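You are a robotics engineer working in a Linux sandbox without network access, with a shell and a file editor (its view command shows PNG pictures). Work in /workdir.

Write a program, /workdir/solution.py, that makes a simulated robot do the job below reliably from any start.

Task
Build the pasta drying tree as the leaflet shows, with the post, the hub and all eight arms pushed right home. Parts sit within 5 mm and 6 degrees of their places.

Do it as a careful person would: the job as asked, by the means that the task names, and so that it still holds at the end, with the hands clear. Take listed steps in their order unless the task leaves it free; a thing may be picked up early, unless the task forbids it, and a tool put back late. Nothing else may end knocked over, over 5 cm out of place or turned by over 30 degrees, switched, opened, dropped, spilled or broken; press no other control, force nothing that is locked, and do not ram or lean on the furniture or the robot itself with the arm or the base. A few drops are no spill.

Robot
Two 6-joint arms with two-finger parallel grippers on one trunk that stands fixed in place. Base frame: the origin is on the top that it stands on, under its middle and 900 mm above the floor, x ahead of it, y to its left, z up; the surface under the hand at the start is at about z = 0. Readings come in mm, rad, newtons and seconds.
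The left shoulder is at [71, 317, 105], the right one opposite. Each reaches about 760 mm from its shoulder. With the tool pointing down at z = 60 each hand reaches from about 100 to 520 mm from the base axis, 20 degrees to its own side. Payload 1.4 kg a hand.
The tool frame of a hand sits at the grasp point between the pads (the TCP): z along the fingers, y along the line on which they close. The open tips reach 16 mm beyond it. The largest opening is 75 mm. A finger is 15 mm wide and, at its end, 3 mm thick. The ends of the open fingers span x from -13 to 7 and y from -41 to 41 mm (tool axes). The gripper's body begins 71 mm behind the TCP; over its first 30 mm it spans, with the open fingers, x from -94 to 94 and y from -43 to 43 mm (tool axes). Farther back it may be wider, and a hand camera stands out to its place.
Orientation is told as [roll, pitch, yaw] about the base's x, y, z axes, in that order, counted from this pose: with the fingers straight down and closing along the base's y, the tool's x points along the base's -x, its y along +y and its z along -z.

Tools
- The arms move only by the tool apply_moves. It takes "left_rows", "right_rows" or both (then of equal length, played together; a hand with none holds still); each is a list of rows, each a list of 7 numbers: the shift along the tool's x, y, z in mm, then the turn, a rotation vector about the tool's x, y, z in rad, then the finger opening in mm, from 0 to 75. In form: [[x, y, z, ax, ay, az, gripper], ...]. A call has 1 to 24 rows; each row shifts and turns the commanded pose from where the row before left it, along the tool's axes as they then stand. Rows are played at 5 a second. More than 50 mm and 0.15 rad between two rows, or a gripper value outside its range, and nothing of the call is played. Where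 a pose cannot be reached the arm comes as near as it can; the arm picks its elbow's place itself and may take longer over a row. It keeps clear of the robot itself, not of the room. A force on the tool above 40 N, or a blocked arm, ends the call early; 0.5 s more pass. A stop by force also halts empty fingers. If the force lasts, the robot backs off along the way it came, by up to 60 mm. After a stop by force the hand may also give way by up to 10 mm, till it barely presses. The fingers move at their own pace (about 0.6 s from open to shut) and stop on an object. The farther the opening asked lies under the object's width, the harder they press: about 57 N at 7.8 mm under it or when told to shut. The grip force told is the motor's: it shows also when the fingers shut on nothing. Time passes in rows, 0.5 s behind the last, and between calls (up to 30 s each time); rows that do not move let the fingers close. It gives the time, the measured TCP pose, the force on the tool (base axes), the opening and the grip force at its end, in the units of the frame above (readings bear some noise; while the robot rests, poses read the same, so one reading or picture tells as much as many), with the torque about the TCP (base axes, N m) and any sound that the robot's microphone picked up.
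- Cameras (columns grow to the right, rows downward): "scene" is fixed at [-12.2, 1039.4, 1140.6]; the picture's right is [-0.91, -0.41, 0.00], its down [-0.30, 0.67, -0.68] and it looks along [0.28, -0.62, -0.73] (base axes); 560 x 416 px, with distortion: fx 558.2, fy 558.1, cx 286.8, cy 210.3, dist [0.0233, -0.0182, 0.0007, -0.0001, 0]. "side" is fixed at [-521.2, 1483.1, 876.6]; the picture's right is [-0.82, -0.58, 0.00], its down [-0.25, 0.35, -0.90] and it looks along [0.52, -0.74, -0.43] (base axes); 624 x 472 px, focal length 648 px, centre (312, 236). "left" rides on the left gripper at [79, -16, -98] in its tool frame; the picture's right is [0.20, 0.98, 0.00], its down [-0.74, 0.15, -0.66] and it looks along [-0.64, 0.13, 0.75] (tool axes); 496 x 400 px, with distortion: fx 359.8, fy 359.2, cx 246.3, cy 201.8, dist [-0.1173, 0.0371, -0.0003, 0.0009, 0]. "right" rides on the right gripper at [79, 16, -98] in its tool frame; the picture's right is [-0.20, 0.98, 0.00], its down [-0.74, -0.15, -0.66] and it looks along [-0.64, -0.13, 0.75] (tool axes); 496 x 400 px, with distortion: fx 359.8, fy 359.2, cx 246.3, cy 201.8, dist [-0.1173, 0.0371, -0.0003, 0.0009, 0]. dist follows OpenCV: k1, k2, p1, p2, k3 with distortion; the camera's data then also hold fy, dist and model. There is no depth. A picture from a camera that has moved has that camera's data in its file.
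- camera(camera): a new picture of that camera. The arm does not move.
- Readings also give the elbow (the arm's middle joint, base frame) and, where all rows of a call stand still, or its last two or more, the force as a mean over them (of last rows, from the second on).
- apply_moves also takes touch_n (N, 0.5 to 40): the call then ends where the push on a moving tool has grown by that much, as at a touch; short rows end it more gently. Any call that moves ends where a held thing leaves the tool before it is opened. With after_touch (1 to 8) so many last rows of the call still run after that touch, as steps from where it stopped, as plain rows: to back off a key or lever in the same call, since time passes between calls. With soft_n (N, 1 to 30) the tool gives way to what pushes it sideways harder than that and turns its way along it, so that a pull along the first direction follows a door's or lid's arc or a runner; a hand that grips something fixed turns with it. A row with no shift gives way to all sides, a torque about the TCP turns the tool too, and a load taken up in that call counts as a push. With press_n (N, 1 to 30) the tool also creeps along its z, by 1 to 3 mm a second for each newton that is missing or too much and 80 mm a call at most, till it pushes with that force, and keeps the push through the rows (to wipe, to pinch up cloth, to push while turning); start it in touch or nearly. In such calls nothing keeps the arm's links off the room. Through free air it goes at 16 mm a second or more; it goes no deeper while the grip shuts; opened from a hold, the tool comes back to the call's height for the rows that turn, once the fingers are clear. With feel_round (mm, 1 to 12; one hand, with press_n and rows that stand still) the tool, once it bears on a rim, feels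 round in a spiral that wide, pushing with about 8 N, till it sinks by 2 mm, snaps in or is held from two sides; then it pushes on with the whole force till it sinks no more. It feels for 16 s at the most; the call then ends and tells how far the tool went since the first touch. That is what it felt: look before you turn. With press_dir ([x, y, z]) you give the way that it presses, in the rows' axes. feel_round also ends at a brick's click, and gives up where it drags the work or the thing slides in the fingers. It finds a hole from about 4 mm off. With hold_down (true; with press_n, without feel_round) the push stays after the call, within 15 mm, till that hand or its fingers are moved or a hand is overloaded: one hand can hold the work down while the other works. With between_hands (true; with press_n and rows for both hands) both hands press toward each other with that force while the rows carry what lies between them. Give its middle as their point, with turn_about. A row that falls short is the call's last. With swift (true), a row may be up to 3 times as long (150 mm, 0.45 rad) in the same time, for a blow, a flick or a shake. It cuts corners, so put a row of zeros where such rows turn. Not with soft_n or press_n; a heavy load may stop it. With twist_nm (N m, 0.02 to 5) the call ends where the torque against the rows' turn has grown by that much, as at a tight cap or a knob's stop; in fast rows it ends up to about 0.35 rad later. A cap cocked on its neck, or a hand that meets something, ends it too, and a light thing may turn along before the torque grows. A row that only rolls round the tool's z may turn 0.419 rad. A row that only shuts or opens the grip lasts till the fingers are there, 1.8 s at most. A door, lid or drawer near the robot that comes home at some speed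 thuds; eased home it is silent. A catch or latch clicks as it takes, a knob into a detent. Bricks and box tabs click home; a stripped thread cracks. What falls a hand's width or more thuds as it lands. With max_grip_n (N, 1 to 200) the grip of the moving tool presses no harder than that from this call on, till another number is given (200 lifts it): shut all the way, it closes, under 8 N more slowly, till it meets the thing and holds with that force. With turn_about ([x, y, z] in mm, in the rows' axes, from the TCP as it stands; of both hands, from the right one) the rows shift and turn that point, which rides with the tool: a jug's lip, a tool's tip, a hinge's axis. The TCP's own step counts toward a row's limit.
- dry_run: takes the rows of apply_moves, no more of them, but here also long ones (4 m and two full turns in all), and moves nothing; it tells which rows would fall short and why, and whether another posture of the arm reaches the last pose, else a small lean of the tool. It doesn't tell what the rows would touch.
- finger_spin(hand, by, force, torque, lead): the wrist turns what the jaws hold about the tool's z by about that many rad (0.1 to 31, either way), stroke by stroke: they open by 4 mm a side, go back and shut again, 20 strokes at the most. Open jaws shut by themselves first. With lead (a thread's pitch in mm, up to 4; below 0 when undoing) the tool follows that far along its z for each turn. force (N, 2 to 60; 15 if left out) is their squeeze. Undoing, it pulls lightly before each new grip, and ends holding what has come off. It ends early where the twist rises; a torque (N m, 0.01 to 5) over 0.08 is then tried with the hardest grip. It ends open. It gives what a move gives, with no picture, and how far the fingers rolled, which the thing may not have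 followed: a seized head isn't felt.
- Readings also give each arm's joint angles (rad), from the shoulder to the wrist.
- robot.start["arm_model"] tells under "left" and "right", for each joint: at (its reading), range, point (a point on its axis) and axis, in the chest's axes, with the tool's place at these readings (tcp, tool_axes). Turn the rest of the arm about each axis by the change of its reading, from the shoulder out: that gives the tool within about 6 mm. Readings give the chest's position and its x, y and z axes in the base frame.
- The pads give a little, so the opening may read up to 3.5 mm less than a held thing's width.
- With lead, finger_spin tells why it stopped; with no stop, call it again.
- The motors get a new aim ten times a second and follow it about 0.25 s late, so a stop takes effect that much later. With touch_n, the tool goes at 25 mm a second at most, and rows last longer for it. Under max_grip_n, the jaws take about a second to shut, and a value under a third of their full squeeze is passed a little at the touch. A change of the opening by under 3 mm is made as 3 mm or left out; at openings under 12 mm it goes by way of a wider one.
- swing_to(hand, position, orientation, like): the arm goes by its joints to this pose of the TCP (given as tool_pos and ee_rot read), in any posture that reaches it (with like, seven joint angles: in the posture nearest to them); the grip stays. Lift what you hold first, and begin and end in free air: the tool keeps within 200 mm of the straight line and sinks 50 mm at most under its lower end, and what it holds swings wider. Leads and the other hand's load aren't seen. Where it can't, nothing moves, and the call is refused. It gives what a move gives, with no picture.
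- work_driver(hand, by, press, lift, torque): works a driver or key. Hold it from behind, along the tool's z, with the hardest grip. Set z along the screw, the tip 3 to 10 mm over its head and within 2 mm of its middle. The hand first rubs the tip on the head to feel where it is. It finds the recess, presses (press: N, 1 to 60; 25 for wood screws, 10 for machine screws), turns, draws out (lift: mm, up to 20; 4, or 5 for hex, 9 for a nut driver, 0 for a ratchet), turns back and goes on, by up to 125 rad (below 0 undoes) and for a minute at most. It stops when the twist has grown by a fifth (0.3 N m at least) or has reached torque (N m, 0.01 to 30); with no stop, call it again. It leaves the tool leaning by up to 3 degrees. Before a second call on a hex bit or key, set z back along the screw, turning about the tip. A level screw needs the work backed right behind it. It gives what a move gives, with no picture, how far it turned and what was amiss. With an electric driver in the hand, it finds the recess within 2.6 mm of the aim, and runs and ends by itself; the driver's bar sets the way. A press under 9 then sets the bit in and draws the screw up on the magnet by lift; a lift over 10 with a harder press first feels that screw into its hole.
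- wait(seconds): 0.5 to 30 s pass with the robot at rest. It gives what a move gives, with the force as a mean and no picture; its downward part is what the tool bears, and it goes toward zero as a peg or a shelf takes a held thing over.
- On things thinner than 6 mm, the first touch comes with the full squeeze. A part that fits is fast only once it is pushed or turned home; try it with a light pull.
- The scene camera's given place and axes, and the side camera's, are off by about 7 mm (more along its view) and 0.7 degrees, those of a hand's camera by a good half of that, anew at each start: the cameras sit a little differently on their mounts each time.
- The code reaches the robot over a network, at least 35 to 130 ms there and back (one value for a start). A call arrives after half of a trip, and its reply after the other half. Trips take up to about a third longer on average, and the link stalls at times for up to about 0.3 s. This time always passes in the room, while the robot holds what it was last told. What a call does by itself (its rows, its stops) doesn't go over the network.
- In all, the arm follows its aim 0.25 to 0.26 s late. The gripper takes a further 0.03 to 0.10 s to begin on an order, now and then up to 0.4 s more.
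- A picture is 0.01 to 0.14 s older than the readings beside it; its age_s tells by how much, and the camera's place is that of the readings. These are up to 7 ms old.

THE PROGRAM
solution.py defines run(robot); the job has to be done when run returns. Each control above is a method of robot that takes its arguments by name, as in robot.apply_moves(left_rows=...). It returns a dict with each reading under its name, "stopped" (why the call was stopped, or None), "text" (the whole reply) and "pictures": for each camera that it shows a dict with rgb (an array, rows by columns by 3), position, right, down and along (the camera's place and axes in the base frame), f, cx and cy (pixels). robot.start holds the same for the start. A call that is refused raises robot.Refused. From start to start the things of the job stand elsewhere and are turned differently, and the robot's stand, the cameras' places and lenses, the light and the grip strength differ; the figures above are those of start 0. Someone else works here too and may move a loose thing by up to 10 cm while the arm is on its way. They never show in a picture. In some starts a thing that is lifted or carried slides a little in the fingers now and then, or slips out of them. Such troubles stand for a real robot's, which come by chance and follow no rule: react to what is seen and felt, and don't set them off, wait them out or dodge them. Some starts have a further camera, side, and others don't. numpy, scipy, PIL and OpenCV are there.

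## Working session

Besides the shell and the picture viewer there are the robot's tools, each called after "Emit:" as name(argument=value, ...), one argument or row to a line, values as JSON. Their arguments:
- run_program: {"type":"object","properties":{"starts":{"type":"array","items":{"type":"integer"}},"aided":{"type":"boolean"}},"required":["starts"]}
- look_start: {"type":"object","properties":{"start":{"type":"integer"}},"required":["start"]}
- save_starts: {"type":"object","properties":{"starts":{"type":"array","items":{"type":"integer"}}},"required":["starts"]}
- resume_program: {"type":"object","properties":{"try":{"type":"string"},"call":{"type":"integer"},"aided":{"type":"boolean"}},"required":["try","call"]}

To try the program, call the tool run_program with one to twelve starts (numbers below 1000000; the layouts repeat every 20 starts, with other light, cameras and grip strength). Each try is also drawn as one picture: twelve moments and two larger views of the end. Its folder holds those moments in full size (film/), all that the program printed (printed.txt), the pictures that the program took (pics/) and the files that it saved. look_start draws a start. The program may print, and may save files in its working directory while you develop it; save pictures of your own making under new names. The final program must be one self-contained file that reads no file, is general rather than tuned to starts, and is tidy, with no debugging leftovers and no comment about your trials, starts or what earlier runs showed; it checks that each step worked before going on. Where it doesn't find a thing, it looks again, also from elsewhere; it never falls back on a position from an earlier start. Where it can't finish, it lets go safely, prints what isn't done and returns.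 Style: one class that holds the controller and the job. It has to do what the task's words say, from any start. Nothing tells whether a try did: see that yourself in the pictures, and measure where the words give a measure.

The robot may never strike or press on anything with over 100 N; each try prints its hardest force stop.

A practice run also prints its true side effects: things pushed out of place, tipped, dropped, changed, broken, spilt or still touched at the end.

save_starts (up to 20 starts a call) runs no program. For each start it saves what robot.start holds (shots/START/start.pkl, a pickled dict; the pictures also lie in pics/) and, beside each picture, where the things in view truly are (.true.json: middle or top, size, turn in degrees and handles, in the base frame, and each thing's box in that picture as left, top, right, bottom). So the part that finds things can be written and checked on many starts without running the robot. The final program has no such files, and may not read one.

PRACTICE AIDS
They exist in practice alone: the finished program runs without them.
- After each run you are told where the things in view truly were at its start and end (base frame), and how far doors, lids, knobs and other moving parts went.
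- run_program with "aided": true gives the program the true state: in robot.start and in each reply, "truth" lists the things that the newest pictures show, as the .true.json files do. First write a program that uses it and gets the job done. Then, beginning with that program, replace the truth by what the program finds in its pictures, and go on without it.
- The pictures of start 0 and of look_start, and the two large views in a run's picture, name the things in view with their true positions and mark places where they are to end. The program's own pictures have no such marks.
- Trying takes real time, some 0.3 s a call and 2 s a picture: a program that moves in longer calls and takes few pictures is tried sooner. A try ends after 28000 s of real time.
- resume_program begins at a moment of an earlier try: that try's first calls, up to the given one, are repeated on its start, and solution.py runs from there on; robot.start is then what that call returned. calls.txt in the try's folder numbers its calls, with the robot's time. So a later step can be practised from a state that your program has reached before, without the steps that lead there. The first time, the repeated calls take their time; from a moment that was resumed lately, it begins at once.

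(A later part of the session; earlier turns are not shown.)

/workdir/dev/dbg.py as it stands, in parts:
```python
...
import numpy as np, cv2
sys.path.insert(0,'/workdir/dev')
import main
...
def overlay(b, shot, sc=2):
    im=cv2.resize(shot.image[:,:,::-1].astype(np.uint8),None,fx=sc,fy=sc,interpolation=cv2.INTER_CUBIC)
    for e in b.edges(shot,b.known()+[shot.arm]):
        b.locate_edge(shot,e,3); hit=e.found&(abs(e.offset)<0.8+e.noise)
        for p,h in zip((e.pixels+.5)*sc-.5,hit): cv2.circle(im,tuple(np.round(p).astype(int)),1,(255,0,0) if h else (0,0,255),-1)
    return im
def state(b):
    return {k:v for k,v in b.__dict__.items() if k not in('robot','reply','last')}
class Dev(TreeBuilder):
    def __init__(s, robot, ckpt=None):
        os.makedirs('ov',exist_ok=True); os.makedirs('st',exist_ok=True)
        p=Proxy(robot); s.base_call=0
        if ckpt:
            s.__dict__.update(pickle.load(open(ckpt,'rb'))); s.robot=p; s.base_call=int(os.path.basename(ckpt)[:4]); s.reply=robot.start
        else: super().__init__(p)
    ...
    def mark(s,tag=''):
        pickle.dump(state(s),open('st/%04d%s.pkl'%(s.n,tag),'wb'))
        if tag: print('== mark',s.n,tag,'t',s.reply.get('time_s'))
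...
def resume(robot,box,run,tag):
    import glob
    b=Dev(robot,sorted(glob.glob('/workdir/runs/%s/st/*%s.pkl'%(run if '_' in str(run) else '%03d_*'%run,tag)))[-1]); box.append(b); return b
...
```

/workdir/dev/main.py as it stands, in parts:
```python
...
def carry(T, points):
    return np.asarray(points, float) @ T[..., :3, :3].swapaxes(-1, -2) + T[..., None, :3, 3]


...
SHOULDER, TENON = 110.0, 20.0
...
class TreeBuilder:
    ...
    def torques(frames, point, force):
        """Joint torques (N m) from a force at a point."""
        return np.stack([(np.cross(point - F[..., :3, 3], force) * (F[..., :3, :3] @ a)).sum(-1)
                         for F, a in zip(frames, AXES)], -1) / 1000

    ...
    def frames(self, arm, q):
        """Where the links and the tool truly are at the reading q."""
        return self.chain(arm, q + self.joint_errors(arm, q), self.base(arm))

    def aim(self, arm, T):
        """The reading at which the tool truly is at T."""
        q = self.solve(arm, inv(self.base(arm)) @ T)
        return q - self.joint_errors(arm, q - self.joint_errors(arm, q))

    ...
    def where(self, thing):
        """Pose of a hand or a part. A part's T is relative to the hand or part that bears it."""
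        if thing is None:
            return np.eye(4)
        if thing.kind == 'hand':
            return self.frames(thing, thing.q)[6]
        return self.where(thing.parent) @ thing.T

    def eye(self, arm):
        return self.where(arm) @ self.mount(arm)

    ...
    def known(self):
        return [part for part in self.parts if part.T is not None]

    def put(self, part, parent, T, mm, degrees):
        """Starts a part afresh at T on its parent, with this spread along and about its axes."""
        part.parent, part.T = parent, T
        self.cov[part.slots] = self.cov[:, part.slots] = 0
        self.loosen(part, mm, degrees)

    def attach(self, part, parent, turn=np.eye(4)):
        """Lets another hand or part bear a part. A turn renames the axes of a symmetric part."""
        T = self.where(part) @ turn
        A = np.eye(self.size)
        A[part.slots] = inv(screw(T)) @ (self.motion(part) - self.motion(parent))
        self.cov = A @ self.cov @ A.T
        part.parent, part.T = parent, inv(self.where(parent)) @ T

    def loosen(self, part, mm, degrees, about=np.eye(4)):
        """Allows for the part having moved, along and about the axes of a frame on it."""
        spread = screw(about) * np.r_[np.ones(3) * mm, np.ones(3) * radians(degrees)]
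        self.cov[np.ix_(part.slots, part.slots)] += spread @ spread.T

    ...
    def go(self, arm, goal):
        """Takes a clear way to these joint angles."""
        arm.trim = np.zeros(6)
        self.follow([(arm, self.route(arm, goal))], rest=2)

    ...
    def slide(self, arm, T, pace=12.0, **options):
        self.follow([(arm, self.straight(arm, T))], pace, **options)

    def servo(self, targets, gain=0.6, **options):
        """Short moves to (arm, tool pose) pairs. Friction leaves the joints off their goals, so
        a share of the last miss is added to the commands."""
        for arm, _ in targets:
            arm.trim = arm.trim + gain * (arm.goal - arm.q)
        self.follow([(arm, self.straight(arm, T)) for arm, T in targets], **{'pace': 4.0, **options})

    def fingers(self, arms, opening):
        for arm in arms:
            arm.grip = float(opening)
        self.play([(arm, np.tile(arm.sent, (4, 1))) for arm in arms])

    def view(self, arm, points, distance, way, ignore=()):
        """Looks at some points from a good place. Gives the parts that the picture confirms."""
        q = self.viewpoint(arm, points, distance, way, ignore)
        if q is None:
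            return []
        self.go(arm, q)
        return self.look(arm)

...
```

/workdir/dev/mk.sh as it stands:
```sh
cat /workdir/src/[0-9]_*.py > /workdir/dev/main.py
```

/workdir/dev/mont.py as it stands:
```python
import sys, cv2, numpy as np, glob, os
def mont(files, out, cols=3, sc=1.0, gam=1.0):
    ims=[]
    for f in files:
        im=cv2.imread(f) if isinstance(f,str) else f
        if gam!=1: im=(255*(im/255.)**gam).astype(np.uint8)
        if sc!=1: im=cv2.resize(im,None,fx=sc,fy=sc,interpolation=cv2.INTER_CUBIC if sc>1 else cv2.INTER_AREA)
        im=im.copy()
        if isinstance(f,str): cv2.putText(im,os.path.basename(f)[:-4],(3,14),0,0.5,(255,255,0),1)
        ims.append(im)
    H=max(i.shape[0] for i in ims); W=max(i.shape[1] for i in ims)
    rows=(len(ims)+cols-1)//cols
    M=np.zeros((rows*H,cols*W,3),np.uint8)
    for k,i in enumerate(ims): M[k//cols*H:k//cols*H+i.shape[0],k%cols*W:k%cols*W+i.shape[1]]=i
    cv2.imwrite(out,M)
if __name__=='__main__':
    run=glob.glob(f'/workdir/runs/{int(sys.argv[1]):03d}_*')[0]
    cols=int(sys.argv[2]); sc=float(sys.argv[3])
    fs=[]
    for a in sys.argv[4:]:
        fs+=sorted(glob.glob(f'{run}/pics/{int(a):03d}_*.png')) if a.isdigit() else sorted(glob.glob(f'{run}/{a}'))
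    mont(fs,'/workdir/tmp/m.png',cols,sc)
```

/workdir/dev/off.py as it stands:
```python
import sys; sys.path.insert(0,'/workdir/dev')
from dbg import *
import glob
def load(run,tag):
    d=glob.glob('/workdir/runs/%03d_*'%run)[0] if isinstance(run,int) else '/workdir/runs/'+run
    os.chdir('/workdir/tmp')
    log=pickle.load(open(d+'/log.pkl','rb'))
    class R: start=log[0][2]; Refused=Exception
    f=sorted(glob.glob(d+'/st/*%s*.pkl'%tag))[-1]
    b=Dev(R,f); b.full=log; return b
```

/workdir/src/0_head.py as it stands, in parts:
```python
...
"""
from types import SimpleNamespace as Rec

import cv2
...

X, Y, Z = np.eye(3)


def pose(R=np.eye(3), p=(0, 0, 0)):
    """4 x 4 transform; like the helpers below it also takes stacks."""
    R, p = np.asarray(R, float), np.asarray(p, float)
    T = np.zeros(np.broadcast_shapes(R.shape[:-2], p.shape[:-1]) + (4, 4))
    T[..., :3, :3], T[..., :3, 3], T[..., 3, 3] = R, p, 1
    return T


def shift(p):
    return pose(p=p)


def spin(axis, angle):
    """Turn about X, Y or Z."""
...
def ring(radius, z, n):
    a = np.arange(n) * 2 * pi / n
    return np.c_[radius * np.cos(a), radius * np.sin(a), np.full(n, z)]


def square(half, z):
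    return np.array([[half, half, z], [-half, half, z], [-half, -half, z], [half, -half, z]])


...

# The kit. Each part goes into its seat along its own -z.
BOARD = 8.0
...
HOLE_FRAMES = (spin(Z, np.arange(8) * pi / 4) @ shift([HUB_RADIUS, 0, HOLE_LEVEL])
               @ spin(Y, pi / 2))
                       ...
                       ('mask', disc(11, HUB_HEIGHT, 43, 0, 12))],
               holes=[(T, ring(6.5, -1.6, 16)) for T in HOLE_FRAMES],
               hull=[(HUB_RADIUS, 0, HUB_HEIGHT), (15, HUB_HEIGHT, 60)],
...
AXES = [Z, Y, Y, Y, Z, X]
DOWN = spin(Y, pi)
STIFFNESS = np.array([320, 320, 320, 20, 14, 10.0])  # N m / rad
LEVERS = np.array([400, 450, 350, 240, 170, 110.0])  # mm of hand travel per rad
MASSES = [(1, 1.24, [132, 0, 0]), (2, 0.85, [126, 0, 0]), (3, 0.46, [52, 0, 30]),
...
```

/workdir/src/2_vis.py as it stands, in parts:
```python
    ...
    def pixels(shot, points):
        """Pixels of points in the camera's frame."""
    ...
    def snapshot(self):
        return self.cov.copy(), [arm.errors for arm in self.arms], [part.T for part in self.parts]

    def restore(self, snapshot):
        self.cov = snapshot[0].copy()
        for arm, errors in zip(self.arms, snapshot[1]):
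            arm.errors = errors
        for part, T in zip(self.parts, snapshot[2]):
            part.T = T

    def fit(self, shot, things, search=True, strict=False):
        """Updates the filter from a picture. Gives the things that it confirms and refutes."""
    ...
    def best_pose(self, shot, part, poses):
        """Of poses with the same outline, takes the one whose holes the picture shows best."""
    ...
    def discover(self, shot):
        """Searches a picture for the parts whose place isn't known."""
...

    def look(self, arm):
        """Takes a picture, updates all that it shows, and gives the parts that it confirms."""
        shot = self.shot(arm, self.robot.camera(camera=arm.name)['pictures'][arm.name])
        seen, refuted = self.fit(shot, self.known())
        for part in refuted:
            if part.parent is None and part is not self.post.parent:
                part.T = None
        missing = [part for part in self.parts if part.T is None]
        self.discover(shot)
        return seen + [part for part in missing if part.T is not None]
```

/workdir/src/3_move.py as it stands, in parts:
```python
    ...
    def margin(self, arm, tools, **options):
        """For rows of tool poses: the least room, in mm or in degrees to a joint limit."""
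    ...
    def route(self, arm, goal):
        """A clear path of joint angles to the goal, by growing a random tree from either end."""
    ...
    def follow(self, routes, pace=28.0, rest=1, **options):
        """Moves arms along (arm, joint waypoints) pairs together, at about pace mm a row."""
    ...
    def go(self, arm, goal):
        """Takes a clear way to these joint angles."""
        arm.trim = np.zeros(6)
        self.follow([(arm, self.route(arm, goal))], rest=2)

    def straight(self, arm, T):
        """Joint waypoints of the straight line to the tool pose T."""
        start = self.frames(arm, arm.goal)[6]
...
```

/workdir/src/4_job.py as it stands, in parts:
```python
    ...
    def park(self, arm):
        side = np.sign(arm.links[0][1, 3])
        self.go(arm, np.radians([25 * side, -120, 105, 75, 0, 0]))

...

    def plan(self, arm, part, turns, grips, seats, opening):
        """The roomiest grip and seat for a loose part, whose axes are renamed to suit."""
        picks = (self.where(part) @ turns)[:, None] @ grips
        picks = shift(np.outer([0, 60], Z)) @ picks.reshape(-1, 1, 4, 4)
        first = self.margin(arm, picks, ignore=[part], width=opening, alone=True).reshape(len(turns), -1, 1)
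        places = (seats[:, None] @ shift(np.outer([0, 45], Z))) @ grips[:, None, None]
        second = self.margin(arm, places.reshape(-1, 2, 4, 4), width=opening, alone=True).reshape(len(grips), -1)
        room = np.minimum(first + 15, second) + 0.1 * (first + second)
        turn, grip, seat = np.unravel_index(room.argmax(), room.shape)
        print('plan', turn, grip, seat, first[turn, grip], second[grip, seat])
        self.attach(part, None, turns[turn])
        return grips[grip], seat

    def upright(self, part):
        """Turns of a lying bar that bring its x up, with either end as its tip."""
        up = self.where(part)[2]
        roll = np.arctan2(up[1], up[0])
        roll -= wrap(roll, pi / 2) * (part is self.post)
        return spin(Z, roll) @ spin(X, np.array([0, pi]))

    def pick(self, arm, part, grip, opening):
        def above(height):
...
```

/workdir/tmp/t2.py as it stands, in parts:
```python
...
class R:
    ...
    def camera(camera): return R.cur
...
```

```bash
cd /workdir && export OMP_NUM_THREADS=1 && python - <<'E'
s=open('src/2_vis.py').read()
a=s.index("    def look(")
s=s[:a]+'''    def root(self, part):
        """The lowest part of those that are joined with this one."""
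        return self.root(part.parent) if part.parent in self.parts else part

    def shake(self, part, mm):
        """Allows for a part having slid in the fingers, or on the board."""
        if part.parent:
            self.loosen(part, np.array([1, 0.05, 1]) * mm, np.array([0.15, 1.2, 0.15]) * mm, inv(part.T))
        else:
            level = pose(self.where(part)[:3, :3].T)
            self.loosen(part, np.array([1, 1, 0.02]) * mm, np.array([0.02, 0.02, 0.5]) * mm, level)

    def look(self, arm):
        """Takes a picture, updates all that it shows, and gives the parts that it confirms.
        A part that isn't where it was is sought close by; a loose one is else forgotten."""
        shot = self.shot(arm, self.robot.camera(camera=arm.name)['pictures'][arm.name])
        seen, refuted = self.fit(shot, self.known())
        for root in [part for part in self.parts if part in map(self.root, refuted)]:
            before = self.snapshot()
            family = [part for part in self.known() if self.root(part) is root]
            self.shake(root, 6)
            found, missed = self.fit(shot, family)
            if any(part in found for part in refuted):
                seen += found
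            else:
                self.restore(before)
                if family == [root] and root.parent is None:
                    root.T = None
        missing = [part for part in self.parts if part.T is None]
        self.discover(shot)
        return seen + [part for part in missing if part.T is not None]

'''
open('src/2_vis.py','w').write(s)
s=open('src/0_head.py').read()
s=s.replace("from types import SimpleNamespace as Rec\n","from types import SimpleNamespace\n")
s=s.replace("X, Y, Z = np.eye(3)\n","X, Y, Z = np.eye(3)\nRec = type('Rec', (SimpleNamespace,), {'__eq__': object.__eq__})  # a record, equal to itself alone\n")
s=s.replace("holes=[(T, ring(6.5, -1.6, 16)) for T in HOLE_FRAMES],","holes=[(T, ring(6.5, -1.6, 16)) for T in HOLE_FRAMES] + [(DOWN, square(8.3, -0.6))],")
s=s.replace("DOWN = spin(Y, pi)\n","").replace("# The kit.","DOWN = spin(Y, pi)\n\n# The kit.")
open('src/0_head.py','w').write(s)
s=open('src/3_move.py').read()
s=s.replace('''        self.follow([(arm, self.route(arm, goal))], rest=2)
''','''        self.follow([(arm, self.route(arm, goal))], rest=2)
        if arm.held:
            self.shake(arm.held, 1.5)
''')
open('src/3_move.py','w').write(s)
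s=open('dev/dbg.py').read()
s=s.replace("def state(b):","import copyreg\ndef _mk(): return Rec()\ncopyreg.pickle(Rec,lambda r:(_mk,(),r.__dict__))\ndef upgrade(d):\n    from types import SimpleNamespace as SN\n    m={id(x):Rec(**x.__dict__) for x in d['arms']+d['parts']}\n    f=lambda v:[f(x) for x in v] if isinstance(v,list) else m.get(id(v),v)\n    for r in m.values(): r.__dict__.update({k:f(v) for k,v in r.__dict__.items()})\n    return {k:f(v) for k,v in d.items()}\ndef state(b):")
s=s.replace("s.__dict__.update(pickle.load(open(ckpt,'rb')))","s.__dict__.update(upgrade(pickle.load(open(ckpt,'rb'))))")
open('dev/dbg.py','w').write(s)
E
sh dev/mk.sh; python - <<'E'
import sys; sys.path.insert(0,'/workdir/dev')
from off import *
b=load(13,'in'); arm=b.left
b.right.held=None; b.put(b.post,b.foot,b.seat,.3,.5)
print(b.left==b.right, b.left!=b.right, b.left!=b.left, b.foot in b.parts)
az=np.arange(-120,121,15)
for name,P in (('pick',b.where(b.hub)[:3,3]+53*Z),('place',b.where(b.foot)[:3,3]+(246+53)*Z),('place 275',np.array([275,270,307])),('pick far',np.array([490,430,61.]))):
  print(name,az)
  for pitch in (30,40,50,60):
    T=shift(P)@spin(Z,radians(az))@spin(Y,-radians(pitch))@DOWN
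    print(pitch,np.round(b.margin(arm,shift(np.outer([0,50],Z))@T[:,None],ignore=[b.hub,b.post],width=55,alone=True)).astype(int))
E
```

```text
False True False True
pick [-120 -105  -90  -75  -60  -45  -30  -15    0   15   30   45   60   75   90  105  120]
30 [-36 -19  -3  10  22  31  37  41  42  40  34  26  16   3 -11 -32 -39]
40 [-42 -35  -6  14  31  44  49  49  37  36  36  36  22   4 -18 -39 -45]
50 [-49 -41 -10  17  19  32  38  38  15  13  13  13  26   3 -27 -46 -53]
60 [-57 -49 -18  -5  -2  15  15  15  -4 -11 -11 -11  15  -1 -43 -54 -61]
place [-120 -105  -90  -75  -60  -45  -30  -15    0   15   30   45   60   75   90  105  120]
30 [-57 -50 -43 -37 -32 -29 -28 -28 -31 -35 -40 -47 -54 -60 -65 -69 -72]
40 [-62 -53 -43 -34 -17  -7  -4  -5 -11 -26 -39 -48 -58 -66 -72 -76 -79]
50 [-68 -58 -44 -17   0  10  14  12   6  -7 -31 -51 -64 -73 -79 -83 -85]
60 [-78 -65 -40  -5  15  25  29  28  22   7 -19 -57 -73 -82 -88 -90 -92]
place 275 [-120 -105  -90  -75  -60  -45  -30  -15    0   15   30   45   60   75   90  105  120]
30 [-72 -67 -61 -55 -42 -31 -24 -21 -21 -25 -32 -44 -56 -62 -68 -73 -77]
40 [-79 -74 -66 -52 -33 -20 -11  -7  -7 -12 -22 -36 -55 -68 -75 -80 -83]
50 [-87 -82 -74 -50 -30 -12   0   6   6  -1 -14 -32 -53 -76 -83 -87 -90]
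60 [-95 -91 -73 -54 -30  -5  12  19  18  10  -8 -34 -57 -75 -92 -96 -97]
pick far [-120 -105  -90  -75  -60  -45  -30  -15    0   15   30   45   60   75   90  105  120]
30 [-42 -37 -32 -13 -13  -2   6  13  15  20  22  23  20  18   6  -9 -30]
40 [-48 -44 -37 -18   3  20  20  20  20  21  23  24  22  19   9 -13 -35]
50 [-56 -51 -44 -28   6  19  17  19  22  20  25  26  22  20  11 -19 -42]
60 [-63 -59 -52 -40  -2  -2  -7  -3   4  -2  15  15  15  15  12 -30 -50]
```

```bash
cd /workdir && export OMP_NUM_THREADS=1 && python - <<'E'
s=open('src/4_job.py').read()
a=s.index("    def plan("); b=s.index("    def upright(")
s=s[:a]+'''    def plan(self, arm, part, turns, grips, seats, opening):
        """The roomiest grip on a loose part, whose axes are renamed by one of the turns to suit.
        With it the part must reach all poses in one row of the seats."""
        picks = shift(np.outer([0, 60], Z)) @ ((self.where(part) @ turns)[:, None] @ grips).reshape(-1, 1, 4, 4)
        first = self.margin(arm, picks, ignore=[part], width=opening, alone=True).reshape(len(turns), -1)
        places = (seats @ grips[:, None, None]).reshape(-1, *seats.shape[1:])
        second = self.margin(arm, places, ignore=[part], width=opening, alone=True).reshape(len(grips), -1).max(1)
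        room = np.minimum(first + 10, second) + 0.1 * (first + second)
        turn, grip = np.unravel_index(room.argmax(), room.shape)
        print('plan', turn, grip, first[turn, grip], second[grip])
        self.attach(part, None, turns[turn])
        return grips[grip]

    def best_seat(self, arm, base, seats):
        """Of the poses on a base that suit the held part, the roomiest to reach."""
        tools = self.where(base) @ seats[:, None] @ shift(np.outer([0, 32], Z)) @ inv(arm.held.T)
        room = self.margin(arm, tools, ignore=[base], alone=True)
        print('seats', room)
        return seats[room.argmax()]

'''+s[b:]
open('src/4_job.py','w').write(s)
E
sh dev/mk.sh; cat > solution.py <<'E'
import sys; sys.path.insert(0,'/workdir/dev')
from dbg import *
@guard
def run(robot,box):
    b=resume(robot,box,13,'in')
    arm,part,seat=b.right,b.post,b.seat
    T=b.where(arm)
    for f in (6,12,0):
        arm.load=b.torques(b.frames(arm,arm.goal),b.where(part)[:3,3],f*Z)
        b.servo([(arm,T)],gain=0,rest=3)
    b.fingers([arm],60); arm.held=None
    b.put(part,b.foot,seat,[.3,.3,.3],[.4,.4,1.5]); b.shake(b.foot,1.5)
    b.slide(arm,b.where(arm)@shift(-50*Z)); b.look(arm); b.look(b.left); b.park(arm)
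    b.mark('post')
    arm,part=b.left,b.hub
    az,pitch=np.radians(np.reshape(np.meshgrid(np.arange(0,45,7.5),(45,50,55,60)),(2,-1)))
    grips=shift(53*Z)@spin(Z,az)@spin(Y,-pitch)@DOWN
    turns=spin(Z,np.arange(8)*pi/4)
    seats=turns@shift(SHOULDER*Z)
    stops=b.where(b.post)@seats[:,None]@np.array([shift(h*Z)@spin(Z,a) for h in (0,32) for a in (0,pi/4)])
    G=b.plan(arm,part,turns,grips,stops,55)
    b.pick(arm,part,G,55); b.mark('picked')
    seat=b.best_seat(arm,b.post,seats)
    b.go(arm,b.aim(arm,shift([-20,65,30])@b.where(b.post)@seat@inv(part.T)))
    b.view(b.right,np.vstack([carry(b.where(part),ring(40,0,6)),carry(b.where(b.post),[[0,0,130],[0,0,80]])]),190,[0.3,0.6,0.65])
    b.mark('under')
    print(b.best_pose(b.last,part,part.T@turns[:2]))
    cv2.imwrite('ov/x.jpg',overlay(b,b.last))
E
```

```text
(no output)
```

Emit:
resume_program(
  try="013_start1",
  call=64,
  aided=true,
)

```text
start 1: the program ran to its end; ended at 161 s after 23 calls; force stops 0; side effects: drier hub is still touched; picture: runs/016_start1/film.png
truly, at the start (base frame, mm): drying tree post middle [360.0, 20.0, 20.0], turned -90.0 degrees; drying tree hub middle [485.0, 276.0, 38.0], turned 10.0 degrees; drying arm middle [420.0, 394.0, 24.0], turned -90.0 degrees; drying arm middle [420.0, 438.0, 24.0], turned -90.0 degrees; drying arm middle [420.0, 482.0, 24.0], turned -90.0 degrees; drying arm middle [420.0, 526.0, 24.0], turned -90.0 degrees; drying arm middle [420.0, -56.0, 24.0], turned -90.0 degrees; drying arm middle [420.0, -100.0, 24.0], turned -90.0 degrees; drying arm middle [420.0, -144.0, 24.0], turned -90.0 degrees; drying arm middle [420.0, -188.0, 24.0], turned -90.0 degrees; green pastry board middle [365.0, 170.0, 12.0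], turned -90.0 degrees; drying tree foot middle [325.0, 170.0, 21.0], turned -90.0 degrees; pasta dough piece middle [320.0, -410.0, 8.0], turned 100.0 degrees; drying tree leaflet middle [640.0, 250.0, 133.0], turned -90.0 degrees; salad spinner lid middle [658.0, -270.0, 143.0], turned to -0.0 degrees (shut 0.0, open 100.0); spinner basket middle [660.0, -270.0, 57.0], turned to 0.0 degrees (shut 0.0, open 360.0)
truly, at the end (base frame, mm): drying tree post middle [325.0, 170.0, 144.0], turned -2.0 degrees; drying tree hub middle [305.0, 235.0, 312.0], turned -2.0 degrees; drying arm middle [420.0, 394.0, 24.0], turned -90.0 degrees; drying arm middle [420.0, 438.0, 24.0], turned -90.0 degrees; drying arm middle [420.0, 482.0, 24.0], turned -90.0 degrees; drying arm middle [420.0, 526.0, 24.0], turned -90.0 degrees; drying arm middle [420.0, -56.0, 24.0], turned -90.0 degrees; drying arm middle [420.0, -100.0, 24.0], turned -90.0 degrees; drying arm middle [420.0, -144.0, 24.0], turned -90.0 degrees; drying arm middle [420.0, -188.0, 24.0], turned -90.0 degrees; drying tree foot middle [325.0, 170.0, 21.0], turned -90.0 degrees; green pastry board middle [365.0, 170.0, 12.0], turned -90.0 degrees; drying tree leaflet middle [640.0, 250.0, 133.0], turned -90.0 degrees
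truly, parts that move: salad spinner lid turns from 0 (shut) to 100 (open) degrees: -0 at the start, -0 to -0 on the way, -0 at the end; spinner basket turns from 0 (shut) to 360 (open) degrees: 0 at the start, 0 to 0 on the way, 0 at the end; salad spinner crank turns from 0 (shut) to 360 (open) degrees: 0 at the start, 0 to 0 on the way, 0 at the end
look 70 r post1:1.2  0.7s
look 71 l foot0:1.1 post1:0.8 rod7:0.2  0.8s
== mark 73 post t 133.8
plan 7 18 14.55025153297074 26.07978544511245
look 76 l hub2:1.5  0.7s
look 78 l hub2:1.5  0.8s
grasp miss [ 1.12 -0.32 -0.15  0.    0.    0.  ]
width 28.7 53.8
look 83 l hub2:0.8  1.0s
== mark 83 picked t 148.6
seats [-37.34  28.64  28.49 -39.34 -85.54 -91.55 -91.37 -84.89]
look 87 r post1:2.8 hub2:6.9  0.9s
== mark 87 under t 161.0
0.02767678115437966
```

```bash
cd /workdir && python dev/mont.py 16 3 0.65 'ov/007[0678].jpg' 'ov/008[37].jpg' 'ov/x.jpg'
```

```text
(no output)
```

View /workdir/tmp/m.png

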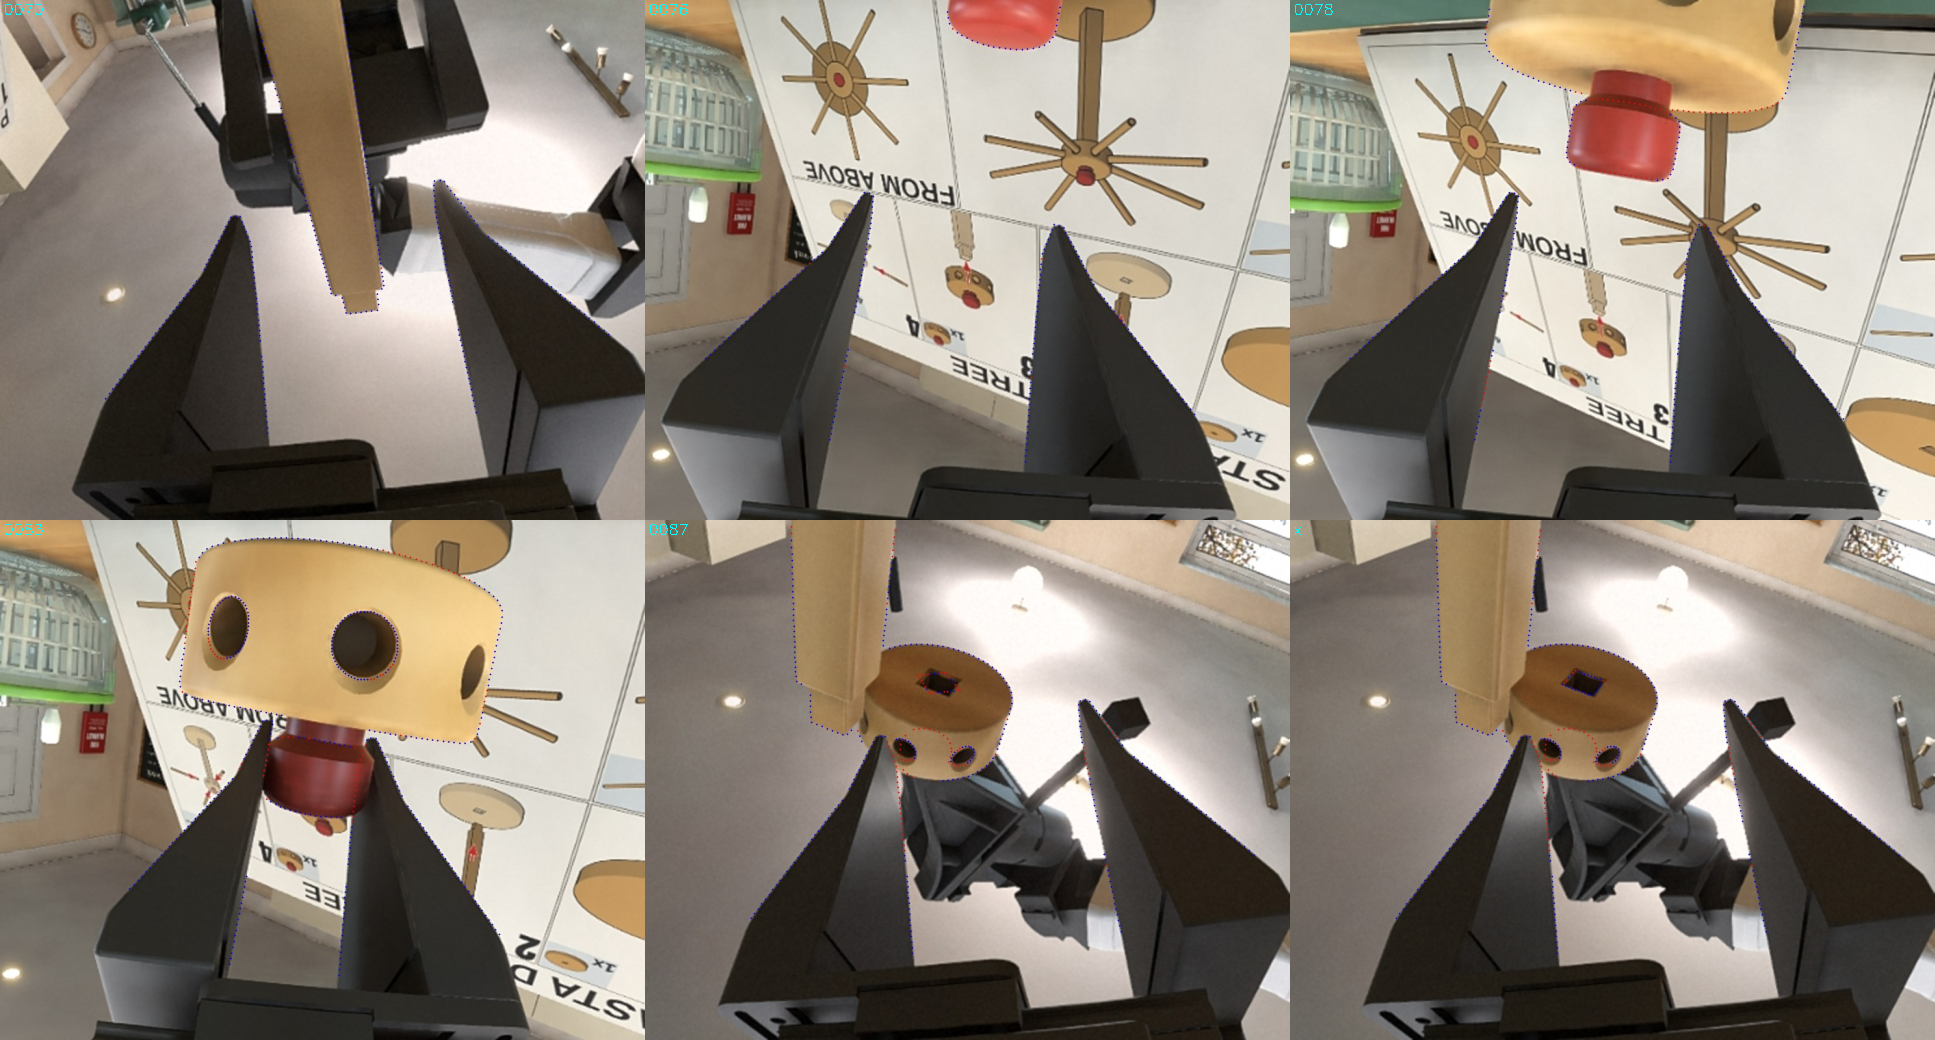

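```bash
cd /workdir && python - <<'E'
import cv2,numpy as np,glob
fs=sorted(glob.glob('runs/016_start1/pics/*')); print([f[-16:] for f in fs if f.endswith('png')])
a=cv2.imread('runs/016_start1/ov/0083.jpg')[0:480,240:820]; b=cv2.imread('runs/016_start1/ov/0078.jpg')[0:300,240:820]
cv2.imwrite('tmp/m.png',cv2.resize(np.vstack([a,b]),None,fx=1.8,fy=1.8,interpolation=cv2.INTER_CUBIC))
E
```

```text
['ics/083_left.png', 'cs/090_right.png', 'ics/091_left.png', 'ics/097_left.png', 'ics/100_left.png', 'ics/106_left.png', 'cs/111_right.png']
```

View /workdir/tmp/m.png

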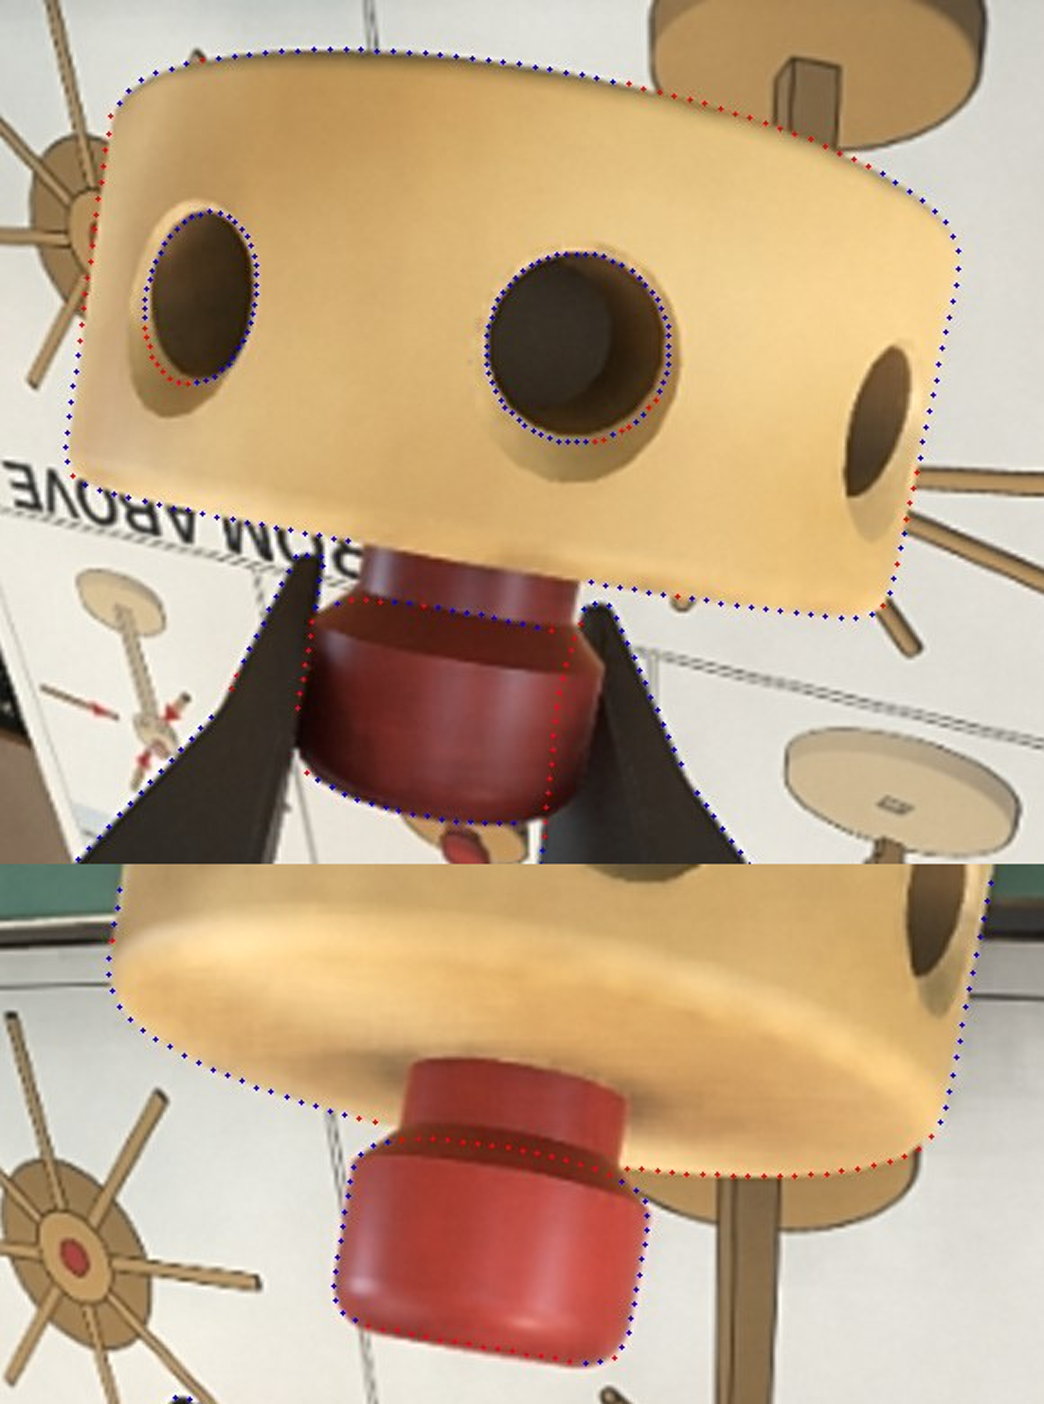

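```bash
cd /workdir && export OMP_NUM_THREADS=1 && python - <<'E'
import sys; sys.path.insert(0,'/workdir/dev')
from off import *
b=load(16,'picked'); arm=b.left
pic=[r for n,kw,r in b.full if n=='camera'][-2]['pictures']['left']
sh=b.shot(arm,pic); V=inv(b.eye(arm))@b.where(b.hub); print('camera in hub',inv(V)[:3,3])
im=(255*(pic['rgb'][:,:,::-1]/255.)**0.5).astype(np.uint8)
k=np.argmin([norm((V@H)[:3,3]) for H in HOLE_FRAMES]); print(k)
S=10; x0,y0=235,55
outs=[]
for tilt,depth in ((0,0),(10,20),(12,20),(15,20)):
    z=cv2.resize(im[y0:y0+90,x0:x0+90],None,fx=S,fy=S,interpolation=cv2.INTER_CUBIC)
    H=V@HOLE_FRAMES[k]@spin(Y,-radians(tilt))
    if depth:
      for d,c in ((1.6,(255,0,0)),(depth,(0,0,255))):
        for p in b.pixels(sh,carry(H,ring(6.4,-d,36))): cv2.circle(z,tuple(np.round((p-[x0,y0]+.5)*S-.5).astype(int)),2,c,-1)
    outs.append(z)
cv2.imwrite('m.png',np.vstack([np.hstack(outs[:2]),np.hstack(outs[2:])])[::1,::1])
E
```

```text
camera in hub [-128.59  -16.12   29.31]
4
```

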